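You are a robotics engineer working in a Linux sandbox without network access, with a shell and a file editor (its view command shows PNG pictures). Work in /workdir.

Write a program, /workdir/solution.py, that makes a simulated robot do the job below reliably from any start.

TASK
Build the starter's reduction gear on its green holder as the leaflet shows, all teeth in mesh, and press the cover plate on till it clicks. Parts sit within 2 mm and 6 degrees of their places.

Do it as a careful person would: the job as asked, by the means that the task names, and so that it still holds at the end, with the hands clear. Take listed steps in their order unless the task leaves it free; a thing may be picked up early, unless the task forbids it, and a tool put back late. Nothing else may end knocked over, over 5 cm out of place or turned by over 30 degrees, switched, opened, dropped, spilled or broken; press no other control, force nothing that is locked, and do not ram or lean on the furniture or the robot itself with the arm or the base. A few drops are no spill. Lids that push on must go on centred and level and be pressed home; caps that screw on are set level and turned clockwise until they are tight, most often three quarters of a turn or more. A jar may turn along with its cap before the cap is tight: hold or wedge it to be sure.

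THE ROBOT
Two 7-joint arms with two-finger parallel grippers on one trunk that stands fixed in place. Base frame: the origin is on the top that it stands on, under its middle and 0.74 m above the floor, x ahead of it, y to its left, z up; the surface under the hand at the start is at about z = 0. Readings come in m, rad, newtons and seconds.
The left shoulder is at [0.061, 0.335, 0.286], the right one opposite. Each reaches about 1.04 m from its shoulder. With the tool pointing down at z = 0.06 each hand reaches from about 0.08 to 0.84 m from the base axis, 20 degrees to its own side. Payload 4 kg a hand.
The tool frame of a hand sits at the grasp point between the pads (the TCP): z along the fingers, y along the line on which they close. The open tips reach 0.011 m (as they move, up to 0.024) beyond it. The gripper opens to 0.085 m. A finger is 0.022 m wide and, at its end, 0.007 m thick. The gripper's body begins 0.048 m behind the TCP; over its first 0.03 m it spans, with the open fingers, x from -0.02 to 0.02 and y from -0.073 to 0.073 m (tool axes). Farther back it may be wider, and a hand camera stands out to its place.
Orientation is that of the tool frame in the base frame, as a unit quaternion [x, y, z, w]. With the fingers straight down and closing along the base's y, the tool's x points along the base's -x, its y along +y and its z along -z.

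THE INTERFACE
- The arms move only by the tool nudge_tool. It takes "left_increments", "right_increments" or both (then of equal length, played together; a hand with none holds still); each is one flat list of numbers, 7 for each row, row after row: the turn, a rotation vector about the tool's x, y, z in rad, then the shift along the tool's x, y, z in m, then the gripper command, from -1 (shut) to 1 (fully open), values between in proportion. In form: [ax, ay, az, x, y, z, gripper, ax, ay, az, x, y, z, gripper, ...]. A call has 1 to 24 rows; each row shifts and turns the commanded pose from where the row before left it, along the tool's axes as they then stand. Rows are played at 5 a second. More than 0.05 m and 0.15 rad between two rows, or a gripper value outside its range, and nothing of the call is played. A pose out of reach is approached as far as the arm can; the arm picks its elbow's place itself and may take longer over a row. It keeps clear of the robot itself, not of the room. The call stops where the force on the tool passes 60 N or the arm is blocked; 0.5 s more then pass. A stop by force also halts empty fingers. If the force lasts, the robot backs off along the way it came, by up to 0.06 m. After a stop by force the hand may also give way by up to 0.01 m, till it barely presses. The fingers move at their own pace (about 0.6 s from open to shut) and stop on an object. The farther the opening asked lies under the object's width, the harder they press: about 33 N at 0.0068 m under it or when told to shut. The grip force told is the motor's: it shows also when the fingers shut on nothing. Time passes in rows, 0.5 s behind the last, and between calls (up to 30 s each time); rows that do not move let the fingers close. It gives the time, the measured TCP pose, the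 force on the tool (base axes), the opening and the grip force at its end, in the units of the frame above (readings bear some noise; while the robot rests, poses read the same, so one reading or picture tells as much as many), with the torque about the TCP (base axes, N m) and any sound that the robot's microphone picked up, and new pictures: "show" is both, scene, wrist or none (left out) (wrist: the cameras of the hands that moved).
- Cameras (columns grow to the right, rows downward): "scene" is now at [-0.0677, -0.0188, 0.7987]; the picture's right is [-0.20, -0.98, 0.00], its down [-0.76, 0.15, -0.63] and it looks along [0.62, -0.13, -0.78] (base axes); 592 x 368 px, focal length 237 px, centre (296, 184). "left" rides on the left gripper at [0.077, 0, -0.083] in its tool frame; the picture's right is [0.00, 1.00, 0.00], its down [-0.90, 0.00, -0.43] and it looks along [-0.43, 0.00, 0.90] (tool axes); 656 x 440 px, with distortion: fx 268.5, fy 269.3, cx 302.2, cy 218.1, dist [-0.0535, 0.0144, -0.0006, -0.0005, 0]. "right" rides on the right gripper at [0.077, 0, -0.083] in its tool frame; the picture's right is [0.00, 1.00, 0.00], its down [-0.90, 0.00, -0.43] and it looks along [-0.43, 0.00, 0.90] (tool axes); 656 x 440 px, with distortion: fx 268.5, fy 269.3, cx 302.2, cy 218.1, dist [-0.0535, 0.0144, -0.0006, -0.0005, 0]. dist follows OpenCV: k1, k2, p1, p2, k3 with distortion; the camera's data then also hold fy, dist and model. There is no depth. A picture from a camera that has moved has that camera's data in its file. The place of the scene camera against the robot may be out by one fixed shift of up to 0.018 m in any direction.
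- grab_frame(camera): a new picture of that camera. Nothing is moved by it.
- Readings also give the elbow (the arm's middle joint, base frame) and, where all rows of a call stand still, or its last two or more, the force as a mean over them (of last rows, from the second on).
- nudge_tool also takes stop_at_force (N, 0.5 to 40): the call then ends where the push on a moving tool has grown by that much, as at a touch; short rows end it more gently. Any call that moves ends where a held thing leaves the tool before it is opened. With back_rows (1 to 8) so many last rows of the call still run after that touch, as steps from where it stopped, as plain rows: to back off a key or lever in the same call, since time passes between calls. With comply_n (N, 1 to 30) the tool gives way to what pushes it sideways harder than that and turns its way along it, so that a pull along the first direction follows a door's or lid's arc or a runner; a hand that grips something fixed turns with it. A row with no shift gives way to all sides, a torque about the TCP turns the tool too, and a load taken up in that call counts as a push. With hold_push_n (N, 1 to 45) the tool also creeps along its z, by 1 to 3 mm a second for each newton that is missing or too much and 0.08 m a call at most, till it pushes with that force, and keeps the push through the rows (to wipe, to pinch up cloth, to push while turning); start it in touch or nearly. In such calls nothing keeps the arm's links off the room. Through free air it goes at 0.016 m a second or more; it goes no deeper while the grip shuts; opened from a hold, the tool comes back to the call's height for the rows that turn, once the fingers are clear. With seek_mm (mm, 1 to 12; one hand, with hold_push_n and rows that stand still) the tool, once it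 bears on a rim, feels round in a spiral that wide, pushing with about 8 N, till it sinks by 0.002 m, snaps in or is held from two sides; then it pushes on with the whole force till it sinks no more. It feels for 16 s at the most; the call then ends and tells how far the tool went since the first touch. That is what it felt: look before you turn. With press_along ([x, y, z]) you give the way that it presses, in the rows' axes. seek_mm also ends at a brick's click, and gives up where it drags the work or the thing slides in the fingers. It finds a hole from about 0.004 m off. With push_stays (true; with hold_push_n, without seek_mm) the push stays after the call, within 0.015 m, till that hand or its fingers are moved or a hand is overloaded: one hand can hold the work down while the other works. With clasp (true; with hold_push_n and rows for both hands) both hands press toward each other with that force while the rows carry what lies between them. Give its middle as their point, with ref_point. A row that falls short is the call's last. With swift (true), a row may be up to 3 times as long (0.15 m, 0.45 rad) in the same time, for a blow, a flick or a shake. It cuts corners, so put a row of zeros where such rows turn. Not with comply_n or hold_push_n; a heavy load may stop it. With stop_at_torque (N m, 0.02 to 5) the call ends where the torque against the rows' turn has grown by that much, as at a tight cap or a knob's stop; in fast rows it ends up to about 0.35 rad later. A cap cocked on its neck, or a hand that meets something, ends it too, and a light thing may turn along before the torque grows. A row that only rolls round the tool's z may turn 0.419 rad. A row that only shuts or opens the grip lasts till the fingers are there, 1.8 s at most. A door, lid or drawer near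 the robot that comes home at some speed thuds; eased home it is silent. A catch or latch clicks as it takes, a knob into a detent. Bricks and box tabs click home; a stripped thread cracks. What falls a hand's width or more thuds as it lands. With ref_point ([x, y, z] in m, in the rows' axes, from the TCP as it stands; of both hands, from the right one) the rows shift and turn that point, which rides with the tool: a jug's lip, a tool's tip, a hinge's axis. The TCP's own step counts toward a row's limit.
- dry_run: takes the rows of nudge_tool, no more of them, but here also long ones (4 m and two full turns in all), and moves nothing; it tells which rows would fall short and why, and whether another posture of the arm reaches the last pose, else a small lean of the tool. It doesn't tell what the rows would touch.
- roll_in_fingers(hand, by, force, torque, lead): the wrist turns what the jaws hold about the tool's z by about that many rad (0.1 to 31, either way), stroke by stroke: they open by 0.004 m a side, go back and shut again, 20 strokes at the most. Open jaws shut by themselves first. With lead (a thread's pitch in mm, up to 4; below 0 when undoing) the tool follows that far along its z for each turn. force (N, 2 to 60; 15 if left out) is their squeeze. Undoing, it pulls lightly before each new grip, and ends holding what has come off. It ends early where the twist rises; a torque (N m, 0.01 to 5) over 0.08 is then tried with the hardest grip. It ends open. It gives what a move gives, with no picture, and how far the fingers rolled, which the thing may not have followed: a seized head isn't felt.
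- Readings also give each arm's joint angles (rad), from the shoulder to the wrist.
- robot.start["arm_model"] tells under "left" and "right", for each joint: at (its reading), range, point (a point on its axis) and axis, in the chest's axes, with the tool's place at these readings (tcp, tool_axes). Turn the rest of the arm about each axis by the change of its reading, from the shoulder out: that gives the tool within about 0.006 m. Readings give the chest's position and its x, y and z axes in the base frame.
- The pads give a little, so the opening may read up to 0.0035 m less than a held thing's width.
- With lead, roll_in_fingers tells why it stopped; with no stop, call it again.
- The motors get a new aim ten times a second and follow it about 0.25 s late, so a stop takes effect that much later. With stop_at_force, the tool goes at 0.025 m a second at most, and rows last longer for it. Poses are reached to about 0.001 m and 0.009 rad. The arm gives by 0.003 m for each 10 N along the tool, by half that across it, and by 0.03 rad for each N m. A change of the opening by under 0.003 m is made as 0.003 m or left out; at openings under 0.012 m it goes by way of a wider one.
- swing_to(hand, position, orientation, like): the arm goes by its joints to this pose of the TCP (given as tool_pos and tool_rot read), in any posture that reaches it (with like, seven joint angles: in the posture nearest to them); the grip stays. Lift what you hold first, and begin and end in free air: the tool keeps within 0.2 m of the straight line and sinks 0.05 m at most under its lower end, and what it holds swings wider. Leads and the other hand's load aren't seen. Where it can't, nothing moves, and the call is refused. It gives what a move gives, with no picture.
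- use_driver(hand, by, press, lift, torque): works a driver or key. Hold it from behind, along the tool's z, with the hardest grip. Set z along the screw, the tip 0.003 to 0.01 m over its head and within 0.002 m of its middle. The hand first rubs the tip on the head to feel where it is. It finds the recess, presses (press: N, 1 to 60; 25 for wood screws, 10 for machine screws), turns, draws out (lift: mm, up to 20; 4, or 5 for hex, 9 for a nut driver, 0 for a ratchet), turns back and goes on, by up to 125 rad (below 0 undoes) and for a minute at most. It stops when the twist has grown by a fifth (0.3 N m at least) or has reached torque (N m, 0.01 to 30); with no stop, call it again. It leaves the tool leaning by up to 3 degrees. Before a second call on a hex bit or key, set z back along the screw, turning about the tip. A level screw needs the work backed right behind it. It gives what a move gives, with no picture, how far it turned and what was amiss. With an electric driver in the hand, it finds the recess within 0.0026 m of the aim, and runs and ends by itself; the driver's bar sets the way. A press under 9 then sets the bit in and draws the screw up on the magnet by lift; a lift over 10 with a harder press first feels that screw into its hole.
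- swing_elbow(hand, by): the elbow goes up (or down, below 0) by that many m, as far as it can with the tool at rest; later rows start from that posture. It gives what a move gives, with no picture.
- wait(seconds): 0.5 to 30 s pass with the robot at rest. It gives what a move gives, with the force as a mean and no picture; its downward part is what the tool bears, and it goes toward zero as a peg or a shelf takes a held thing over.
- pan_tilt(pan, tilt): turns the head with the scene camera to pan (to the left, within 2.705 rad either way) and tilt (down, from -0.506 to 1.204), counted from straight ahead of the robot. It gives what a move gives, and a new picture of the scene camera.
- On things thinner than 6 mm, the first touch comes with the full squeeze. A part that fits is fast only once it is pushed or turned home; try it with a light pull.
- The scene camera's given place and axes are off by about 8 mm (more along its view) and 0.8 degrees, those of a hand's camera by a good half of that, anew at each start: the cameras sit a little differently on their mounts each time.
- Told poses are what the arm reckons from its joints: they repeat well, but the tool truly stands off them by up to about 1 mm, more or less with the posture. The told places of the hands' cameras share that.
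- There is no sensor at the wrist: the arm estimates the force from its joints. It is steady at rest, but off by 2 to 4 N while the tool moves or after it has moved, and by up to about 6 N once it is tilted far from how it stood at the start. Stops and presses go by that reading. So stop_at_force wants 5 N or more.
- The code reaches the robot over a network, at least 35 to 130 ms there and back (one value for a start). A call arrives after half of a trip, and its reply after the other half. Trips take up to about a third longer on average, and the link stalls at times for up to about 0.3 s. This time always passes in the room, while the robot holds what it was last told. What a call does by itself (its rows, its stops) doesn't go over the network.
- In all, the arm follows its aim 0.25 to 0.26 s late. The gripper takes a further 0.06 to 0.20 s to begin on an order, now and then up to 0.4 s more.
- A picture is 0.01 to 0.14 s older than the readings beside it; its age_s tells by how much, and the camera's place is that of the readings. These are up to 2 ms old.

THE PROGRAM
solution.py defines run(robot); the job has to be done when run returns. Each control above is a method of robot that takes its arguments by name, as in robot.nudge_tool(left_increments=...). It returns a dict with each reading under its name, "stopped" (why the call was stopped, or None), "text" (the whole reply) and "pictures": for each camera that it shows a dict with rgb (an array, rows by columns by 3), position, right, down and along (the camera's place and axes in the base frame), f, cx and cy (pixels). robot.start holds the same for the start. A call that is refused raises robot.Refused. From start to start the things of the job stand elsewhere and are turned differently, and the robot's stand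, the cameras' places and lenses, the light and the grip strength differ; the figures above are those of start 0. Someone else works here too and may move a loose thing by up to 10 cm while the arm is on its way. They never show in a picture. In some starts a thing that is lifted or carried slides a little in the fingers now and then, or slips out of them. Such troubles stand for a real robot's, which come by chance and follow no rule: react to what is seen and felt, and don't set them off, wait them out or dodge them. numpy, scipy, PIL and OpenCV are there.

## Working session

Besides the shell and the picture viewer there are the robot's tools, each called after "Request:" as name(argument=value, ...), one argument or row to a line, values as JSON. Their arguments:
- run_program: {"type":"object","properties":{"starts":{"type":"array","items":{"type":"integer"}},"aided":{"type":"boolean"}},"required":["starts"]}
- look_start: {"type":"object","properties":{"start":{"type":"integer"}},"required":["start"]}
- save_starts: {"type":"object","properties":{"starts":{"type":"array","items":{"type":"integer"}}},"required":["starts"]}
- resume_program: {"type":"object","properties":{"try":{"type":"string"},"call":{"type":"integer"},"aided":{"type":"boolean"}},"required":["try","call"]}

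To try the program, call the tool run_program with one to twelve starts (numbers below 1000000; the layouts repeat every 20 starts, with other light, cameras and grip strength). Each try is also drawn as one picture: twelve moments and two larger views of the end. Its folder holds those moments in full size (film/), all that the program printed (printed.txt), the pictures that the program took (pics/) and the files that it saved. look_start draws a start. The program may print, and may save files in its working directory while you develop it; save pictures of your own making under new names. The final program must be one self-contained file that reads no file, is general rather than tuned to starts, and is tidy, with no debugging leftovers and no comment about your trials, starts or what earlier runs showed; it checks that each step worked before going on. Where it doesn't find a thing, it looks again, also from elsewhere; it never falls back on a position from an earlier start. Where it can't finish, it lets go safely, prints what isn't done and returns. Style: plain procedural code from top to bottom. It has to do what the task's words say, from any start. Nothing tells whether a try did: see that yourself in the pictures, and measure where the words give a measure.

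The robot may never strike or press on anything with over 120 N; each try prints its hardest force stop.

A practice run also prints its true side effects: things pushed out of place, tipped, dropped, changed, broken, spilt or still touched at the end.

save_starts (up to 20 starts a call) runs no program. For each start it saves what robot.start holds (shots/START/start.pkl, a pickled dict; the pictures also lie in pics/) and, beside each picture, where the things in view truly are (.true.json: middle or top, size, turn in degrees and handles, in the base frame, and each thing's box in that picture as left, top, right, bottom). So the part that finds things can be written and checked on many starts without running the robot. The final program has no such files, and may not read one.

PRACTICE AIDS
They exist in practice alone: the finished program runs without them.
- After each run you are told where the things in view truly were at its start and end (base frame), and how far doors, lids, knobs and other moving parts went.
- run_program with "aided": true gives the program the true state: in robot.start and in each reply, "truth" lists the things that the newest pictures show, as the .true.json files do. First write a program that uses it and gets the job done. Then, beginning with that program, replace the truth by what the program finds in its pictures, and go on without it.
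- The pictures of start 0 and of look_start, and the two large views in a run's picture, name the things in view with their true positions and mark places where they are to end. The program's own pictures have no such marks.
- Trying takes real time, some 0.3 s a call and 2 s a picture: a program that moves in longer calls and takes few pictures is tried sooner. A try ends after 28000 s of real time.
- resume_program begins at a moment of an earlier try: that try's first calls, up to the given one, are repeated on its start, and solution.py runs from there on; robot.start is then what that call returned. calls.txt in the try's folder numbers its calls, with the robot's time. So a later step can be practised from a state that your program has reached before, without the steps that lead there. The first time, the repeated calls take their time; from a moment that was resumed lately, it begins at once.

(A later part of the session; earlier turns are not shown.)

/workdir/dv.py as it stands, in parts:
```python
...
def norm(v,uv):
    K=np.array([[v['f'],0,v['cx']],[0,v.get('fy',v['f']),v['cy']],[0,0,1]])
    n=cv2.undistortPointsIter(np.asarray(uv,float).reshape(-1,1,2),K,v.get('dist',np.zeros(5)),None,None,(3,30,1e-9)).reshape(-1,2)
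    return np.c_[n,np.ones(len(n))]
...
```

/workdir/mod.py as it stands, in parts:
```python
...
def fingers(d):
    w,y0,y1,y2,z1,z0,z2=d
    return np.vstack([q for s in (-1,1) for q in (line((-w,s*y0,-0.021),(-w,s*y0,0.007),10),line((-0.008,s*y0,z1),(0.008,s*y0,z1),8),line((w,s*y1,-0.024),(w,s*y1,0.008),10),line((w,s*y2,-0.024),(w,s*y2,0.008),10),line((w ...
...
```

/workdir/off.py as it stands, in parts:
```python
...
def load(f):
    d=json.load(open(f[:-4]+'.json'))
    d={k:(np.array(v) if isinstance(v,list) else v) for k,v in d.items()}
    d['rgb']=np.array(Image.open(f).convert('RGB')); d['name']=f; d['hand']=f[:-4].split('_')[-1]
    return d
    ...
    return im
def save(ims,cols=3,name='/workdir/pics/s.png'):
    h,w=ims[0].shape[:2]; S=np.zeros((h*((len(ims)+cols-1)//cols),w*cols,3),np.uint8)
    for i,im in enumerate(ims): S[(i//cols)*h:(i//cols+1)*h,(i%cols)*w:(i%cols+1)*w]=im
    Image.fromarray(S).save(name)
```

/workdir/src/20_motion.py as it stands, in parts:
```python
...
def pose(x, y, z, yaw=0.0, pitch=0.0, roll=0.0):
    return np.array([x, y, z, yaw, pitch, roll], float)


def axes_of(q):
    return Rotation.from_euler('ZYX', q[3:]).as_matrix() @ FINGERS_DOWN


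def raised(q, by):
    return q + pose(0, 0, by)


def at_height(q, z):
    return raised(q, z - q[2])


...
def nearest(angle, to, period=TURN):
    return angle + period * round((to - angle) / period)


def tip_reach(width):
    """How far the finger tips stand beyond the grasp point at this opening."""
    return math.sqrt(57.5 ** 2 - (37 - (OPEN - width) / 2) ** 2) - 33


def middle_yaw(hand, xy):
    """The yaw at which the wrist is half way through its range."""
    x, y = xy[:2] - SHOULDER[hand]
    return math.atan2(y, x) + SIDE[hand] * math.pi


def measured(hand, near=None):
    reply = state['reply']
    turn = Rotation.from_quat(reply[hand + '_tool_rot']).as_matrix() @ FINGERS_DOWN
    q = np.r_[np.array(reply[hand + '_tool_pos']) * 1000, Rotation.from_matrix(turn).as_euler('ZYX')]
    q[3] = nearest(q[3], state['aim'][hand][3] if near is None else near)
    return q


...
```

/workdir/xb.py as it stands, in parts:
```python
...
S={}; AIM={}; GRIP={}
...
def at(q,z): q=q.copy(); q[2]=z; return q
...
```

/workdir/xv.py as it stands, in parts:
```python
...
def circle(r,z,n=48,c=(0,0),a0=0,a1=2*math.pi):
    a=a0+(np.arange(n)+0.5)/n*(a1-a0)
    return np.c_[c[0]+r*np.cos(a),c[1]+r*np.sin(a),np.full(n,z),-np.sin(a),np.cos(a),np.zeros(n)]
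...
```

```bash
cd /workdir && python - <<'E'
s=open('src/20_motion.py').read()
i=s.index('def measured(')
s=s[:i]+'''def measured(hand):
    """The hand's pose as read, its yaw counted on through whole turns of the wrist."""
    reply = state['reply']
    turn = Rotation.from_quat(reply[hand + '_tool_rot']).as_matrix() @ FINGERS_DOWN
    q = np.r_[np.array(reply[hand + '_tool_pos']) * 1000, Rotation.from_matrix(turn).as_euler('ZYX')]
    q[3] = nearest(q[3], middle_yaw(hand, q) - SIDE[hand] * reply[hand + '_joint angles'][6])
    return q


def opening(hand):
    return state['reply'][hand + '_width'] * 1000


def stations(start, poses, step, turn):
    path = [start]
    for goal in poses:
        way = goal - path[-1]
        count = max(1, math.ceil(max(np.linalg.norm(way[:3]) / step, np.abs(way[3:]).sum() / turn)))
        path += list(np.linspace(path[-1], goal, count + 1)[1:])
    return path


def increments(hand, path):
    grip = float(np.clip(2 * state['width'][hand] / OPEN - 1, -1, 1))
    rows = []
    for a, b in zip(path, path[1:]):
        back = axes_of(a).T
        rows += [*Rotation.from_matrix(back @ axes_of(b)).as_rotvec(), *(back @ (b - a)[:3] / 1000), grip]
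    return {hand + '_increments': [float(value) for value in rows]}


def play(hand, path, **options):
    state['reply'] = state['robot'].nudge_tool(**increments(hand, path), **options)
    state['heard'] += ' ' + str(state['reply'].get('heard', ''))
    return state['reply']['stopped']


def move(hand, poses, step=45.0, show='none', **options):
    """Takes the hand through the poses and tells whether it came to the last of them."""
    ahead = stations(state['aim'][hand], poses, step, 0.14)[1:]
    retries = 2
    while ahead:
        part, ahead = ahead[:23], ahead[23:]
        stopped = play(hand, [state['aim'][hand], *part, part[-1]], show='none' if ahead else show, **options)
        here = measured(hand)
        miss = here - part[-1]
        if not stopped and np.abs(miss[:3]).max() < 2.5 and np.abs(miss[3:]).max() < 0.03:
            state['aim'][hand] = part[-1] + 0.3 * miss
            continue
        state['aim'][hand] = here
        if stopped or not retries:
            return False
        retries -= 1
        passed = int(np.argmin([np.linalg.norm((q - here) * pose(1, 1, 1, 300, 300, 300)) for q in part]))
        ahead = stations(here, part[passed:] + ahead, 45.01, 0.1401)[1:]
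    return True


def reachable(hand, poses):
    path = stations(state['aim'][hand], poses, 400.0, 1.6)
    try:
        return 'every row is in reach' in state['robot'].dry_run(**increments(hand, path))['text']
    except state['robot'].Refused:
        return False


def route(hand, goal, height):
    """Up to the height, across at a distance from the hand's own shoulder, and down to the goal."""
    start = state['aim'][hand]
    a, b = at_height(start, max(start[2], height)), at_height(goal, max(goal[2], height))
    keep = min(280.0, *(np.linalg.norm(q[:2] - SHOULDER[hand]) for q in (a, b)))
    poses = [a]
    for q in np.linspace(a, b, 7)[1:-1]:
        out = q[:2] - SHOULDER[hand]
        if np.linalg.norm(out) < keep - 5:
            poses.append(np.r_[SHOULDER[hand] + out * keep / np.linalg.norm(out), q[2:]])
    return poses + [b, goal]


def set_fingers(hand, width, show='none'):
    state['width'][hand] = width
    play(hand, [state['aim'][hand]] * 3, show=show)


def trim(hand, goal, tolerance):
    """Steps the hand about till its reading lies this close to the goal."""
    for _ in range(3):
        miss = goal - measured(hand)
        if np.hypot(*miss[:2]) < tolerance:
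            return
        aim = goal + pose(*(0.3 * miss[:2]), 0)
        move(hand, [raised(aim, 2), aim])


'''
open('src/20_motion.py','w').write(s)
E
cat > src/15_shapes.py <<'E'
# ---------------------------------------------------------------- shapes
# An outline is a list of points on visible edges, each with the edge's direction.

def arc(radius, z, count, centre=(0, 0), start=0.0, end=TURN):
    a = start + (np.arange(count) + 0.5) / count * (end - start)
    return np.c_[centre[0] + radius * np.cos(a), centre[1] + radius * np.sin(a), np.full(count, z),
                 -np.sin(a), np.cos(a), np.zeros(count)]


def edge(a, b, count):
    a, b = np.array(a, float), np.array(b, float)
    share = (np.arange(count)[:, None] + 0.5) / count
    return np.c_[a + share * (b - a), np.tile((b - a) / np.linalg.norm(b - a), (count, 1))]


def oblong(x0, x1, half, z, count, corner):
    return np.vstack([edge((x, corner - half, z), (x, half - corner, z), count) for x in (x0, x1)]
                     + [edge((x0 + corner, y, z), (x1 - corner, y, z), count) for y in (-half, half)])


def placed(outline, place):
    """The outline shifted by (x, y, z) and turned by (yaw, pitch, roll); left out angles are zero."""
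    turn = Rotation.from_euler('ZYX', np.r_[place[3:], 0, 0, 0][:3]).as_matrix()
    return np.c_[outline[:, :3] @ turn.T + place[:3], outline[:, 3:] @ turn.T]


def mirrored(*pieces):
    outline = np.vstack(pieces)
    return np.vstack([outline, outline * [1, -1, 1, 1, -1, 1]])


def threefold(*pieces):
    return np.vstack([placed(np.vstack(pieces), [0, 0, 0, k * TURN / 3]) for k in range(3)])


def gripper_boxes(width):
    """Boxes (low corner, high corner) round the fingers, their links, the camera and the wrist, in tool axes."""
    tip, half = tip_reach(width), width / 2
    return np.array([[[-11.5, half, tip - 38], [11.5, half + 8, tip]],
                     [[-11.5, -half - 8, tip - 38], [11.5, -half, tip]],
                     [[-20, -half - 32, tip - 60], [20, half + 32, tip - 38]],
                     [[-20, -73, -100], [20, 73, tip - 60]],
                     [[-57, -45, -175], [100, 45, -82]],
                     [[-60, -60, -330], [60, 60, -175]]])


HOLDER = np.vstack([oblong(-50, 75, 60, 6, 16, 4), arc(30, 62, 48), arc(16.25, 60.3, 32)])
FINGERS = mirrored(edge((-11, 42.8, -21), (-11, 42.8, 7), 10), edge((-8, 42.8, 12.1), (8, 42.8, 12.1), 8),
                   edge((11, 44.25, -24), (11, 44.25, 8), 10), edge((11, 49.44, -24), (11, 49.44, 8), 10),
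                   edge((11, 45.2, -25.5), (11, 48.4, -25.5), 5), edge((11, 45.2, 8.5), (11, 48.4, 8.5), 5))


E
cat > src/30_vision.py <<'E'
# ---------------------------------------------------------------- pictures

def picture(camera):
    """The newest picture of a camera, with the place from which it was taken."""
    view = dict(state['reply']['pictures'][camera], camera=camera)
    u, _, v = np.linalg.svd(np.stack([view['right'], view['down'], view['along']], axis=1))
    view['told'] = u @ v
    view['tones'] = cv2.GaussianBlur(16 * np.sqrt(view['rgb'].astype(np.float32) + 8), (0, 0), 0.6)
    if camera == 'scene':
        view.update(eye=np.array(view['position']) * 1000, axes=view['told'], fy=view['f'], dist=np.zeros(5),
                    clear=np.ones(view['rgb'].shape[:2], np.uint8))
        return view
    view.update(tool=measured(camera), width=opening(camera))
    return masked(mounted(view, state['mount'].get(camera)))


def mounted(view, mount):
    """The view with the camera's mount (a shift from the grasp point and a small turn) applied."""
    if mount is None:
        mount = np.r_[(np.array(view['position']) * 1000 - view['tool'][:3]) @ view['told'], 0, 0, 0]
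    return dict(view, mount=mount, eye=view['tool'][:3] + view['told'] @ mount[:3],
                axes=view['told'] @ Rotation.from_rotvec(mount[3:]).as_matrix())


def project(view, points):
    q = (points - view['eye']) @ view['axes']
    depth = np.maximum(q[..., 2], 0.45 * np.linalg.norm(q, axis=-1))
    x, y = q[..., 0] / depth, q[..., 1] / depth
    k1, k2, p1, p2, k3 = view['dist']
    r2 = x * x + y * y
    scale = 1 + r2 * (k1 + r2 * (k2 + r2 * k3))
    return np.stack([view['cx'] + view['f'] * (x * scale + 2 * p1 * x * y + p2 * (r2 + 2 * x * x)),
                     view['cy'] + view['fy'] * (y * scale + p1 * (r2 + 2 * y * y) + 2 * p2 * x * y)], axis=-1)


def in_base(outline, tool):
    turn = axes_of(tool)
    return np.c_[outline[:, :3] @ turn.T + tool[:3], outline[:, 3:] @ turn.T]


def masked(view):
    """Marks the pixels that the hand's own fingers leave clear."""
    tip, half = tip_reach(view['width']), view['width'] / 2
    blocks = [[(x, side * y, z) for x in (-wide, wide) for y, z in corners] for side in (-1, 1) for wide, corners in (
        (11.5, [(half, tip + 0.5), (half + 8, tip + 0.5), (half, tip - 38), (half + 13, tip - 38)]),
        (20, [(half, tip - 39), (half + 28, tip - 39), (73, -70), (8, -70)]))]
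    blocks.append([(x, y, z) for x in (-25, 25) for y in (-38, 38) for z in (-48, -75)])
    clear = np.ones(view['rgb'].shape[:2], np.uint8)
    for block in blocks:
        pixels = project(view, np.array(block) @ axes_of(view['tool']).T + view['tool'][:3])
        cv2.fillConvexPoly(clear, cv2.convexHull(np.round(pixels).astype(np.int32)), 0)
    return dict(view, clear=clear)


def sample(image, pixels, how=cv2.INTER_LINEAR):
    pixels = np.asarray(pixels, np.float32)
    if pixels.ndim == 2:
        return sample(image, pixels[None], how)[0]
    return cv2.remap(image, pixels[..., 0], pixels[..., 1], how)


def find_edges(view, outline, reach):
    """For each point of the outline: the nearby edge in the picture, its normal, and how distinct it is."""
    pixels = project(view, outline[:, :3])
    along = project(view, outline[:, :3] + 0.1 * outline[:, 3:]) - pixels
    along /= np.linalg.norm(along, axis=1, keepdims=True) + 1e-9
    normal = along[:, ::-1] * [1, -1]
    steps = np.arange(-reach - 0.75, reach + 0.8, 0.25)
    across = pixels[:, None] + steps[:, None] * normal[:, None]
    profile = sum(sample(view['tones'], across + shift * along[:, None], cv2.INTER_CUBIC) for shift in (-0.8, 0, 0.8))
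    slope = np.linalg.norm(profile[:, 4:] - profile[:, :-4], axis=2) / 3
    steps = steps[3:-3]
    peaks = (slope[:, 1:-1] >= slope[:, 2:]) & (slope[:, 1:-1] > slope[:, :-2])
    best = np.argmax(peaks * slope[:, 1:-1] * np.exp(-(steps / reach) ** 2), axis=1)
    each = np.arange(len(best))
    a, b, c = (slope[each, best + k] for k in range(3))
    offset = steps[best] + 0.25 * np.clip(0.5 * (a - c) / np.minimum(a - 2 * b + c, -1e-6), -1, 1)
    seen = sample(view['clear'], across[:, [0, -1]], cv2.INTER_NEAREST).min(axis=1) > 0
    return pixels + offset[:, None] * normal, normal, seen * peaks[each, best] * np.clip(b / 12, 0, 1), seen


def fit(scene, guess, spread, reaches=(3, 2, 1.5, 1.5)):
    """Adjusts the numbers till the outlines of scene(numbers), pairs of view and outline, lie on edges.

    The spread says how far each number may be from its guess. Gives the numbers, and the share of
    the outlines in sight that found its edges.
    """
    guess, spread = np.array(guess, float), np.array(spread, float)
    shift = np.zeros(len(guess))

    def misses(shift):
        pairs = scene(guess + shift * spread)
        return np.concatenate([weight * np.sum((project(view, outline[:, :3]) - pixels) * normal, axis=1)
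                               for (view, outline), (pixels, normal, weight, _) in zip(pairs, found)] + [0.3 * shift])

    for reach in reaches:
        found = [find_edges(view, outline, reach) for view, outline in scene(guess + shift * spread)]
        shift = least_squares(misses, shift, loss='cauchy', f_scale=0.25 * reach, diff_step=1e-3, max_nfev=6).x
    weights = np.concatenate([edges[2] for edges in found])
    in_sight = sum(edges[3].sum() for edges in found)
    agreed = np.sum(weights * np.exp(-(misses(shift)[:len(weights)] / np.maximum(weights, 0.01)) ** 2))
    return guess + shift * spread, agreed / max(in_sight, 0.3 * len(weights))


def overhead(view, centre, half, z, cell):
    """The level z of the picture as seen from above (x along the rows), and how well each cell is seen."""
    steps = np.arange(-half, half + cell / 2, cell)
    x, y = np.meshgrid(centre[0] + steps, centre[1] + steps, indexing='ij')
    points = np.stack([x, y, np.full_like(x, z)], axis=-1)
    pixels = project(view, points)
    steep = (view['eye'][2] - z) / np.linalg.norm(points - view['eye'], axis=-1)
    ahead = (points - view['eye']) @ view['axes'][:, 2] > 0.5 * np.linalg.norm(points - view['eye'], axis=-1)
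    seen = sample(cv2.erode(view['clear'], np.ones((7, 7), np.uint8), borderValue=0), pixels, cv2.INTER_NEAREST)
    return sample(view['tones'], pixels), (seen * ahead * np.maximum(steep - 0.55, 0)).astype(np.float32), points


def grain(image):
    """Edges as vectors that turn twice as fast as the edge does, of length 1 where it is distinct."""
    gx, gy = (cv2.Sobel(image, cv2.CV_32F, *order, scale=0.125) for order in ((0, 1), (1, 0)))
    xx, yy, xy = (gx * gx).sum(axis=2), (gy * gy).sum(axis=2), (gx * gy).sum(axis=2)
    return np.stack([xx - yy, 2 * xy], axis=-1) / (xx + yy + 25)[..., None]


def stencil(outline, cell):
    half = math.ceil(np.abs(outline[:, :2]).max() / cell) + 2
    kernel = np.zeros((2 * half + 1, 2 * half + 1, 2), np.float32)
    where = np.round(outline[:, :2] / cell).astype(int) + half
    tx, ty = outline[:, 3], outline[:, 4]
    np.add.at(kernel, (where[:, 0], where[:, 1]), np.c_[ty * ty - tx * tx, -2 * tx * ty] / len(outline))
    return kernel


def match(views, outline, yaws, centre, half, cell):
    """How well a level outline fits at each cell round the centre, with the best of the yaws there."""
    total = weights = 0
    for view in views:
        image, weight, points = overhead(view, centre, half, outline[0, 2], cell)
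        total, weights = total + grain(image) * weight[..., None], weights + weight
    field = total / np.maximum(weights, 0.05)[..., None]
    scores = []
    for yaw in yaws:
        kernel = stencil(placed(outline, [0, 0, 0, yaw]), cell)
        scores.append(sum(cv2.filter2D(field[..., k], -1, kernel[..., k], borderType=cv2.BORDER_CONSTANT)
                          for k in range(2)))
    return np.max(scores, axis=0), np.array(yaws)[np.argmax(scores, axis=0)], points


def best_cells(score, apart, least, count):
    top = score >= cv2.dilate(score, np.ones((2 * apart + 1, 2 * apart + 1), np.uint8))
    cells = np.argwhere(top & (score > least))
    return [tuple(cell) for cell in cells[np.argsort(-score[tuple(cells.T)])[:count]]]


E
cat > lib.py <<'E'
import glob,json,pickle,sys,time
for _f in sorted(glob.glob('/workdir/src/[0-9]*.py')): exec(compile(open(_f).read(),_f,'exec'))
from PIL import Image
np.set_printoptions(suppress=True,precision=2,linewidth=170)
def save(ims,cols=3,name='/workdir/pics/s.png'):
    h=max(i.shape[0] for i in ims); w=max(i.shape[1] for i in ims); S=np.zeros((h*((len(ims)+cols-1)//cols),w*cols,3),np.uint8)
    for i,im in enumerate(ims):
        if im.ndim==2: im=np.repeat(im[...,None],3,2)
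        S[(i//cols)*h:(i//cols)*h+im.shape[0],(i%cols)*w:(i%cols)*w+im.shape[1]]=np.clip(im,0,255)
    Image.fromarray(S).save(name)
def overlay(v,E,n=300,col=(255,0,0),margin=8,text=''):
    uv=project(v,E[:,:3]); c=(uv.max(0)+uv.min(0))/2
    half=(uv.max(0)-uv.min(0)).max()/2+margin; z=n/(2*half)
    im=cv2.warpAffine(v['rgb'],np.array([[z,0,(half-c[0])*z],[0,z,(half-c[1])*z]]),(n,n),flags=cv2.INTER_CUBIC)
    im=(255*(im/255.)**0.75).astype(np.uint8)
    if col:
        for q in (uv+half-c)*z: cv2.circle(im,(int(q[0]*16),int(q[1]*16)),14,col,-1,cv2.LINE_AA,4)
    cv2.putText(im,text,(2,12),0,0.4,(255,255,0),1)
    return im
def start_views(s):
    state.update(reply=pickle.load(open(f'/workdir/shots/{s}/start.pkl','rb')),mount={})
    return [picture(c) for c in ('scene','left','right')]
E
python - <<'E'
from lib import *
V=start_views(0)
save([np.where(v['clear'][...,None]>0,v['rgb'],v['rgb']//2+np.array([100,0,0],np.uint8)) for v in V[1:]],2)
E
```

```text
(no output)
```

View /workdir/pics/s.png

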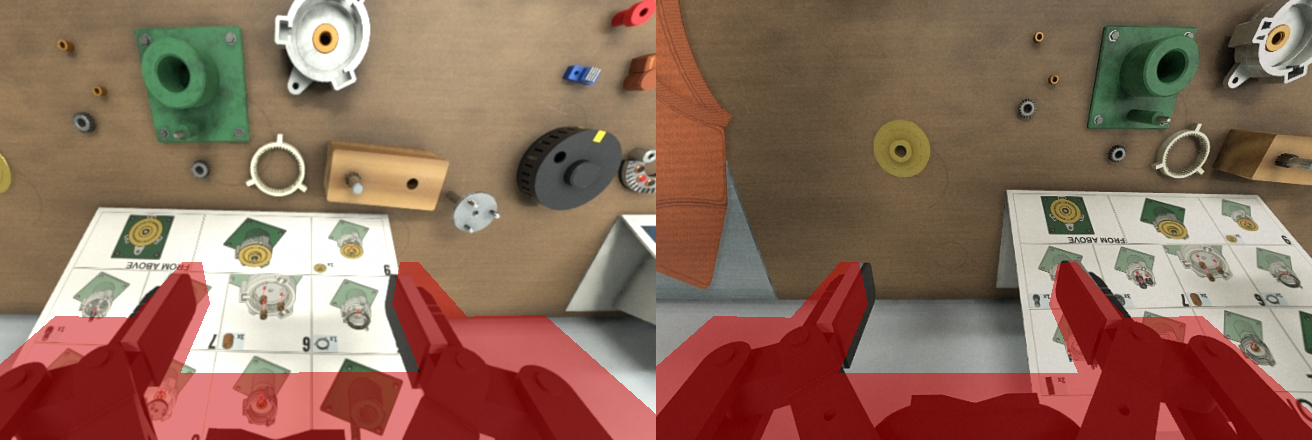

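```bash
cd /workdir && cat > src/40_holder.py <<'E'
# ---------------------------------------------------------------- the holder and the cameras' mounts

def spot_holder(view, centre, half):
    """The holder's place (x, y, z, yaw, pitch, roll) in one picture, and how sure that is."""
    image, weight, points = overhead(view, centre, half, 30, 4)
    green = (image[..., 1] - image[..., 0] > 0.06 * image[..., 1]) & (image[..., 1] > image[..., 2]) & (weight > 0)
    amount = cv2.GaussianBlur(green.astype(np.float32), (0, 0), 9)
    if amount.max() < 0.45:
        return None, 0.0
    near = points[np.unravel_index(np.argmax(amount), amount.shape)]
    score, _, points = match([view], np.vstack([arc(30, 62, 90), arc(17, 62, 50)]), [0], near, 90, 1.5)
    near = points[np.unravel_index(np.argmax(score), score.shape)]
    score, yaw, points = match([view], oblong(-50, 75, 60, 6, 60, 2), np.arange(0, TURN, 0.04), near, 120, 1.5)
    score[np.linalg.norm(points[..., :2] - near[:2], axis=-1) > 5] = -1
    cell = np.unravel_index(np.argmax(score), score.shape)
    return fit(lambda place: [(view, placed(HOLDER, place))], [*points[cell][:2], 0, yaw[cell], 0, 0],
               [5, 5, 5, 0.05, 0.01, 0.01], (5, 3, 2, 1.5))


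def calibrate(hand, views):
    """Finds how the hand's camera sits, from pictures of the holder and of the hand's own fingers."""
    spotted = [(view, *spot_holder(view, state['holder'], 120)) for view in views]
    spotted = [(view, project(view, placed(HOLDER, place)[:, :3])) for view, place, sure in spotted if sure > 0.5]
    if len(spotted) < 4:
        return False
    guess = np.r_[np.mean([view['mount'] for view, _ in spotted], axis=0), state['holder'][:4]]
    spread = np.array([6, 6, 6, 0.012, 0.012, 0.012, 30, 30, 2, 0.1])

    def misses(shift):
        numbers = guess + shift * spread
        points = placed(HOLDER, numbers[6:])[:, :3]
        return np.concatenate([0.2 * (project(mounted(view, numbers[:6]), points) - pixels).ravel()
                               for view, pixels in spotted] + [shift])

    def scene(numbers, fingers):
        pairs, outline = [], placed(HOLDER, numbers[6:])
        for view, _ in spotted:
            view = mounted(view, numbers[:6])
            pairs.append((view, outline))
            if fingers:
                pairs.append((dict(view, clear=np.ones_like(view['clear'])), in_base(FINGERS, view['tool'])))
        return pairs

    numbers = guess + least_squares(misses, np.zeros(10), loss='soft_l1').x * spread
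    numbers, _ = fit(lambda numbers: scene(numbers, False), numbers, spread * [1, 1, 1, 1, 1, 1, 1, 1, 0.01, 1])
    numbers, sure = fit(lambda numbers: scene(numbers, True), numbers, spread, (4, 3, 2, 1.5))
    if sure < 0.5:
        return False
    state['mount'][hand], state['holder seen by'][hand] = numbers[:6], numbers[6:]
    return True


E
python - <<'E'
from lib import *
for s in range(20):
    t=time.time(); o=''
    for v in start_views(s):
        p,sure=spot_holder(v,(300,0),400)
        o+=f" | {v['camera'][0]} {sure:.2f} {p[:4] if p is not None else ''}"
    print(s,o,f'{time.time()-t:.1f}')
E
```

```text
0  | s 0.90 [358.8  -40.65   0.59   0.  ] | l 0.74 [359.04 -43.     1.34   0.01] | r 0.80 [358.66 -42.73  -4.45   0.01] 2.9
1  | s 0.89 [361.07 -25.18  19.15   6.28] | l 0.74 [352.5  -40.02   4.3    0.  ] | r 0.79 [364.94 -45.4   -2.58   6.28] 3.6
2  | s 0.90 [290.01  17.3   22.54   6.29] | l 0.85 [306.96   5.75   5.95   6.3 ] | r 0.83 [312.35  16.23  -2.56  -0.01] 2.7
3  | s 0.88 [356.96  23.56  25.09   0.01] | l 0.74 [355.88  10.37 -15.45   6.28] | r 0.70 [352.86   5.54   1.06   6.28] 3.0
4  | s 0.87 [341.69  59.65   0.75   6.28] | l 0.83 [353.79  60.49   6.45   6.28] | r 0.70 [360.4   60.95  -1.13  -0.03] 3.7
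5  | s 0.87 [286.33  20.54  18.25   6.26] | l 0.68 [308.2    6.65   7.25  -0.  ] | r 0.85 [312.85   7.7    0.78   0.  ] 3.5
6  | s 0.86 [362.71 -22.96  -0.59   6.29] | l 0.63 [360.81 -33.74  -0.72   0.01] | r 0.86 [359.02 -44.8    1.83  -0.01] 4.0
7  | s 0.92 [280.97 -82.24   9.47   6.29] | l 0.74 [304.94 -87.84   2.82   6.29] | r 0.84 [296.84 -90.84   1.88   6.29] 3.1
8  | s 0.91 [284.42  15.08  16.49   0.  ] | l 0.77 [307.94   9.53  -9.9   -0.  ] | r 0.00  2.4
9  | s 0.84 [335.68 -42.82  16.24   6.29] | l 0.79 [353.81 -42.89   2.63   0.01] | r 0.76 [357.99 -42.04  -1.55   6.29] 3.2
10  | s 0.88 [350.27 -21.09  14.38   0.01] | l 0.76 [355.13 -42.79  -1.25  -0.01] | r 0.70 [354.3  -35.39  -2.9   -0.01] 3.5
11  | s 0.83 [298.19   7.51  32.69   6.29] | l 0.00  | r 0.89 [309.14  10.6   -5.65   6.28] 2.1
12  | s 0.90 [260.32 -45.3   34.93  -0.  ] | l 0.71 [255.94 -38.01  10.2    6.27] | r 0.80 [250.06 -40.19  -0.56   0.01] 3.1
13  | s 0.87 [336.23  57.52  38.31   6.29] | l 0.69 [357.45  70.5    4.4    6.29] | r 0.67 [362.58  54.37  -1.68   0.01] 3.3
14  | s 0.86 [341.75  10.97   7.57   6.28] | l 0.76 [358.58  13.03  -0.5    6.3 ] | r 0.85 [359.33   8.11  -2.97   6.27] 3.7
15  | s 0.84 [338.51  68.09  23.06   6.28] | l 0.79 [359.78  50.31  -2.79  -0.  ] | r 0.77 [360.28  60.88   4.15  -0.  ] 4.2
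16  | s 0.87 [341.31 -39.95  11.61   6.27] | l 0.70 [351.85 -37.87   2.11   6.28] | r 0.89 [348.71 -41.39  10.49   0.  ] 3.2
17  | s 0.83 [366.54  13.01  13.07   0.  ] | l 0.80 [352.32   2.84  -2.09   6.28] | r 0.67 [357.1    2.69  -1.96   6.27] 3.1
18  | s 0.91 [294.69  90.36  22.11   5.49] | l 0.75 [295.61  76.24   0.61   5.5 ] | r 0.81 [286.55  74.67  -1.77   5.5 ] 3.1
19  | s 0.91 [355.33   2.39  25.33   0.02] | l 0.74 [354.26   4.46  -4.66  -0.01] | r 0.74 [361.73   6.08   3.3    6.28] 3.1
```

```bash
cd /workdir && ls && wc -l src/* && cat src/10_head.py src/15_shapes.py src/20_motion.py
```

```text
ba.py
base0.py
cal0.pkl
cal1_0.02.pkl
cal1_1e-06.pkl
cs.py
dv.py
ex
lib.py
m1.py
m2.py
m3.py
m4.py
m5.py
m6.py
m7.py
mk.sh
mod.py
off.py
pics
pr.sh
runs
sheet.py
shots
solution.py
src
start0
tab.py
xb.py
xv.py
   24 src/10_head.py
   52 src/15_shapes.py
  131 src/20_motion.py
  153 src/30_vision.py
   52 src/40_holder.py
  412 total
"""Builds the starter's reduction gear on its green holder and presses the cover plate on.

Lengths are in mm and angles in rad. A hand's pose is (x, y, z, yaw, pitch, roll); at zero
angles the fingers point down and close along y, and the camera rides on the -x side.
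"""
import math

import cv2
import numpy as np
from scipy.optimize import least_squares
from scipy.spatial.transform import Rotation

TURN = 2 * math.pi
HANDS = ('left', 'right')
SIDE = {'left': 1, 'right': -1}
OTHER = {'left': 'right', 'right': 'left'}
SHOULDER = {'left': np.array([61.0, 335.0]), 'right': np.array([61.0, -335.0])}
FINGERS_DOWN = np.diag([-1.0, 1.0, -1.0])
OPEN = 85.0
SKY = 135.0  # everything on the table but the leaflet is lower than this

state = {}


# ---------------------------------------------------------------- shapes
# An outline is a list of points on visible edges, each with the edge's direction.

def arc(radius, z, count, centre=(0, 0), start=0.0, end=TURN):
    a = start + (np.arange(count) + 0.5) / count * (end - start)
    return np.c_[centre[0] + radius * np.cos(a), centre[1] + radius * np.sin(a), np.full(count, z),
                 -np.sin(a), np.cos(a), np.zeros(count)]


def edge(a, b, count):
    a, b = np.array(a, float), np.array(b, float)
    share = (np.arange(count)[:, None] + 0.5) / count
    return np.c_[a + share * (b - a), np.tile((b - a) / np.linalg.norm(b - a), (count, 1))]


def oblong(x0, x1, half, z, count, corner):
    return np.vstack([edge((x, corner - half, z), (x, half - corner, z), count) for x in (x0, x1)]
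                     + [edge((x0 + corner, y, z), (x1 - corner, y, z), count) for y in (-half, half)])


def placed(outline, place):
    """The outline shifted by (x, y, z) and turned by (yaw, pitch, roll); left out angles are zero."""
    turn = Rotation.from_euler('ZYX', np.r_[place[3:], 0, 0, 0][:3]).as_matrix()
    return np.c_[outline[:, :3] @ turn.T + place[:3], outline[:, 3:] @ turn.T]


def mirrored(*pieces):
    outline = np.vstack(pieces)
    return np.vstack([outline, outline * [1, -1, 1, 1, -1, 1]])


def threefold(*pieces):
    return np.vstack([placed(np.vstack(pieces), [0, 0, 0, k * TURN / 3]) for k in range(3)])


def gripper_boxes(width):
    """Boxes (low corner, high corner) round the fingers, their links, the camera and the wrist, in tool axes."""
    tip, half = tip_reach(width), width / 2
    return np.array([[[-11.5, half, tip - 38], [11.5, half + 8, tip]],
                     [[-11.5, -half - 8, tip - 38], [11.5, -half, tip]],
                     [[-20, -half - 32, tip - 60], [20, half + 32, tip - 38]],
                     [[-20, -73, -100], [20, 73, tip - 60]],
                     [[-57, -45, -175], [100, 45, -82]],
                     [[-60, -60, -330], [60, 60, -175]]])


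HOLDER = np.vstack([oblong(-50, 75, 60, 6, 16, 4), arc(30, 62, 48), arc(16.25, 60.3, 32)])
FINGERS = mirrored(edge((-11, 42.8, -21), (-11, 42.8, 7), 10), edge((-8, 42.8, 12.1), (8, 42.8, 12.1), 8),
                   edge((11, 44.25, -24), (11, 44.25, 8), 10), edge((11, 49.44, -24), (11, 49.44, 8), 10),
                   edge((11, 45.2, -25.5), (11, 48.4, -25.5), 5), edge((11, 45.2, 8.5), (11, 48.4, 8.5), 5))


# ---------------------------------------------------------------- moving the hands

def pose(x, y, z, yaw=0.0, pitch=0.0, roll=0.0):
    return np.array([x, y, z, yaw, pitch, roll], float)


def axes_of(q):
    return Rotation.from_euler('ZYX', q[3:]).as_matrix() @ FINGERS_DOWN


def raised(q, by):
    return q + pose(0, 0, by)


def at_height(q, z):
    return raised(q, z - q[2])


def polar(radius, angle):
    return radius * np.array([math.cos(angle), math.sin(angle)])


def nearest(angle, to, period=TURN):
    return angle + period * round((to - angle) / period)


def tip_reach(width):
    """How far the finger tips stand beyond the grasp point at this opening."""
    return math.sqrt(57.5 ** 2 - (37 - (OPEN - width) / 2) ** 2) - 33


def middle_yaw(hand, xy):
    """The yaw at which the wrist is half way through its range."""
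    x, y = xy[:2] - SHOULDER[hand]
    return math.atan2(y, x) + SIDE[hand] * math.pi


def measured(hand):
    """The hand's pose as read, its yaw counted on through whole turns of the wrist."""
    reply = state['reply']
    turn = Rotation.from_quat(reply[hand + '_tool_rot']).as_matrix() @ FINGERS_DOWN
    q = np.r_[np.array(reply[hand + '_tool_pos']) * 1000, Rotation.from_matrix(turn).as_euler('ZYX')]
    q[3] = nearest(q[3], middle_yaw(hand, q) - SIDE[hand] * reply[hand + '_joint angles'][6])
    return q


def opening(hand):
    return state['reply'][hand + '_width'] * 1000


def stations(start, poses, step, turn):
    path = [start]
    for goal in poses:
        way = goal - path[-1]
        count = max(1, math.ceil(max(np.linalg.norm(way[:3]) / step, np.abs(way[3:]).sum() / turn)))
        path += list(np.linspace(path[-1], goal, count + 1)[1:])
    return path


def increments(hand, path):
    grip = float(np.clip(2 * state['width'][hand] / OPEN - 1, -1, 1))
    rows = []
    for a, b in zip(path, path[1:]):
        back = axes_of(a).T
        rows += [*Rotation.from_matrix(back @ axes_of(b)).as_rotvec(), *(back @ (b - a)[:3] / 1000), grip]
    return {hand + '_increments': [float(value) for value in rows]}


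def play(hand, path, **options):
    state['reply'] = state['robot'].nudge_tool(**increments(hand, path), **options)
    state['heard'] += ' ' + str(state['reply'].get('heard', ''))
    return state['reply']['stopped']


def move(hand, poses, step=45.0, show='none', **options):
    """Takes the hand through the poses and tells whether it came to the last of them."""
    ahead = stations(state['aim'][hand], poses, step, 0.14)[1:]
    retries = 2
    while ahead:
        part, ahead = ahead[:23], ahead[23:]
        stopped = play(hand, [state['aim'][hand], *part, part[-1]], show='none' if ahead else show, **options)
        here = measured(hand)
        miss = here - part[-1]
        if not stopped and np.abs(miss[:3]).max() < 2.5 and np.abs(miss[3:]).max() < 0.03:
            state['aim'][hand] = part[-1] + 0.3 * miss
            continue
        state['aim'][hand] = here
        if stopped or not retries:
            return False
        retries -= 1
        passed = int(np.argmin([np.linalg.norm((q - here) * pose(1, 1, 1, 300, 300, 300)) for q in part]))
        ahead = stations(here, part[passed:] + ahead, 45.01, 0.1401)[1:]
    return True


def reachable(hand, poses):
    path = stations(state['aim'][hand], poses, 400.0, 1.6)
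    try:
        return 'every row is in reach' in state['robot'].dry_run(**increments(hand, path))['text']
    except state['robot'].Refused:
        return False


def route(hand, goal, height):
    """Up to the height, across at a distance from the hand's own shoulder, and down to the goal."""
    start = state['aim'][hand]
    a, b = at_height(start, max(start[2], height)), at_height(goal, max(goal[2], height))
    keep = min(280.0, *(np.linalg.norm(q[:2] - SHOULDER[hand]) for q in (a, b)))
    poses = [a]
    for q in np.linspace(a, b, 7)[1:-1]:
        out = q[:2] - SHOULDER[hand]
        if np.linalg.norm(out) < keep - 5:
            poses.append(np.r_[SHOULDER[hand] + out * keep / np.linalg.norm(out), q[2:]])
    return poses + [b, goal]


def set_fingers(hand, width, show='none'):
    state['width'][hand] = width
    play(hand, [state['aim'][hand]] * 3, show=show)


def trim(hand, goal, tolerance):
    """Steps the hand about till its reading lies this close to the goal."""
    for _ in range(3):
        miss = goal - measured(hand)
        if np.hypot(*miss[:2]) < tolerance:
            return
        aim = goal + pose(*(0.3 * miss[:2]), 0)
        move(hand, [raised(aim, 2), aim])
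```

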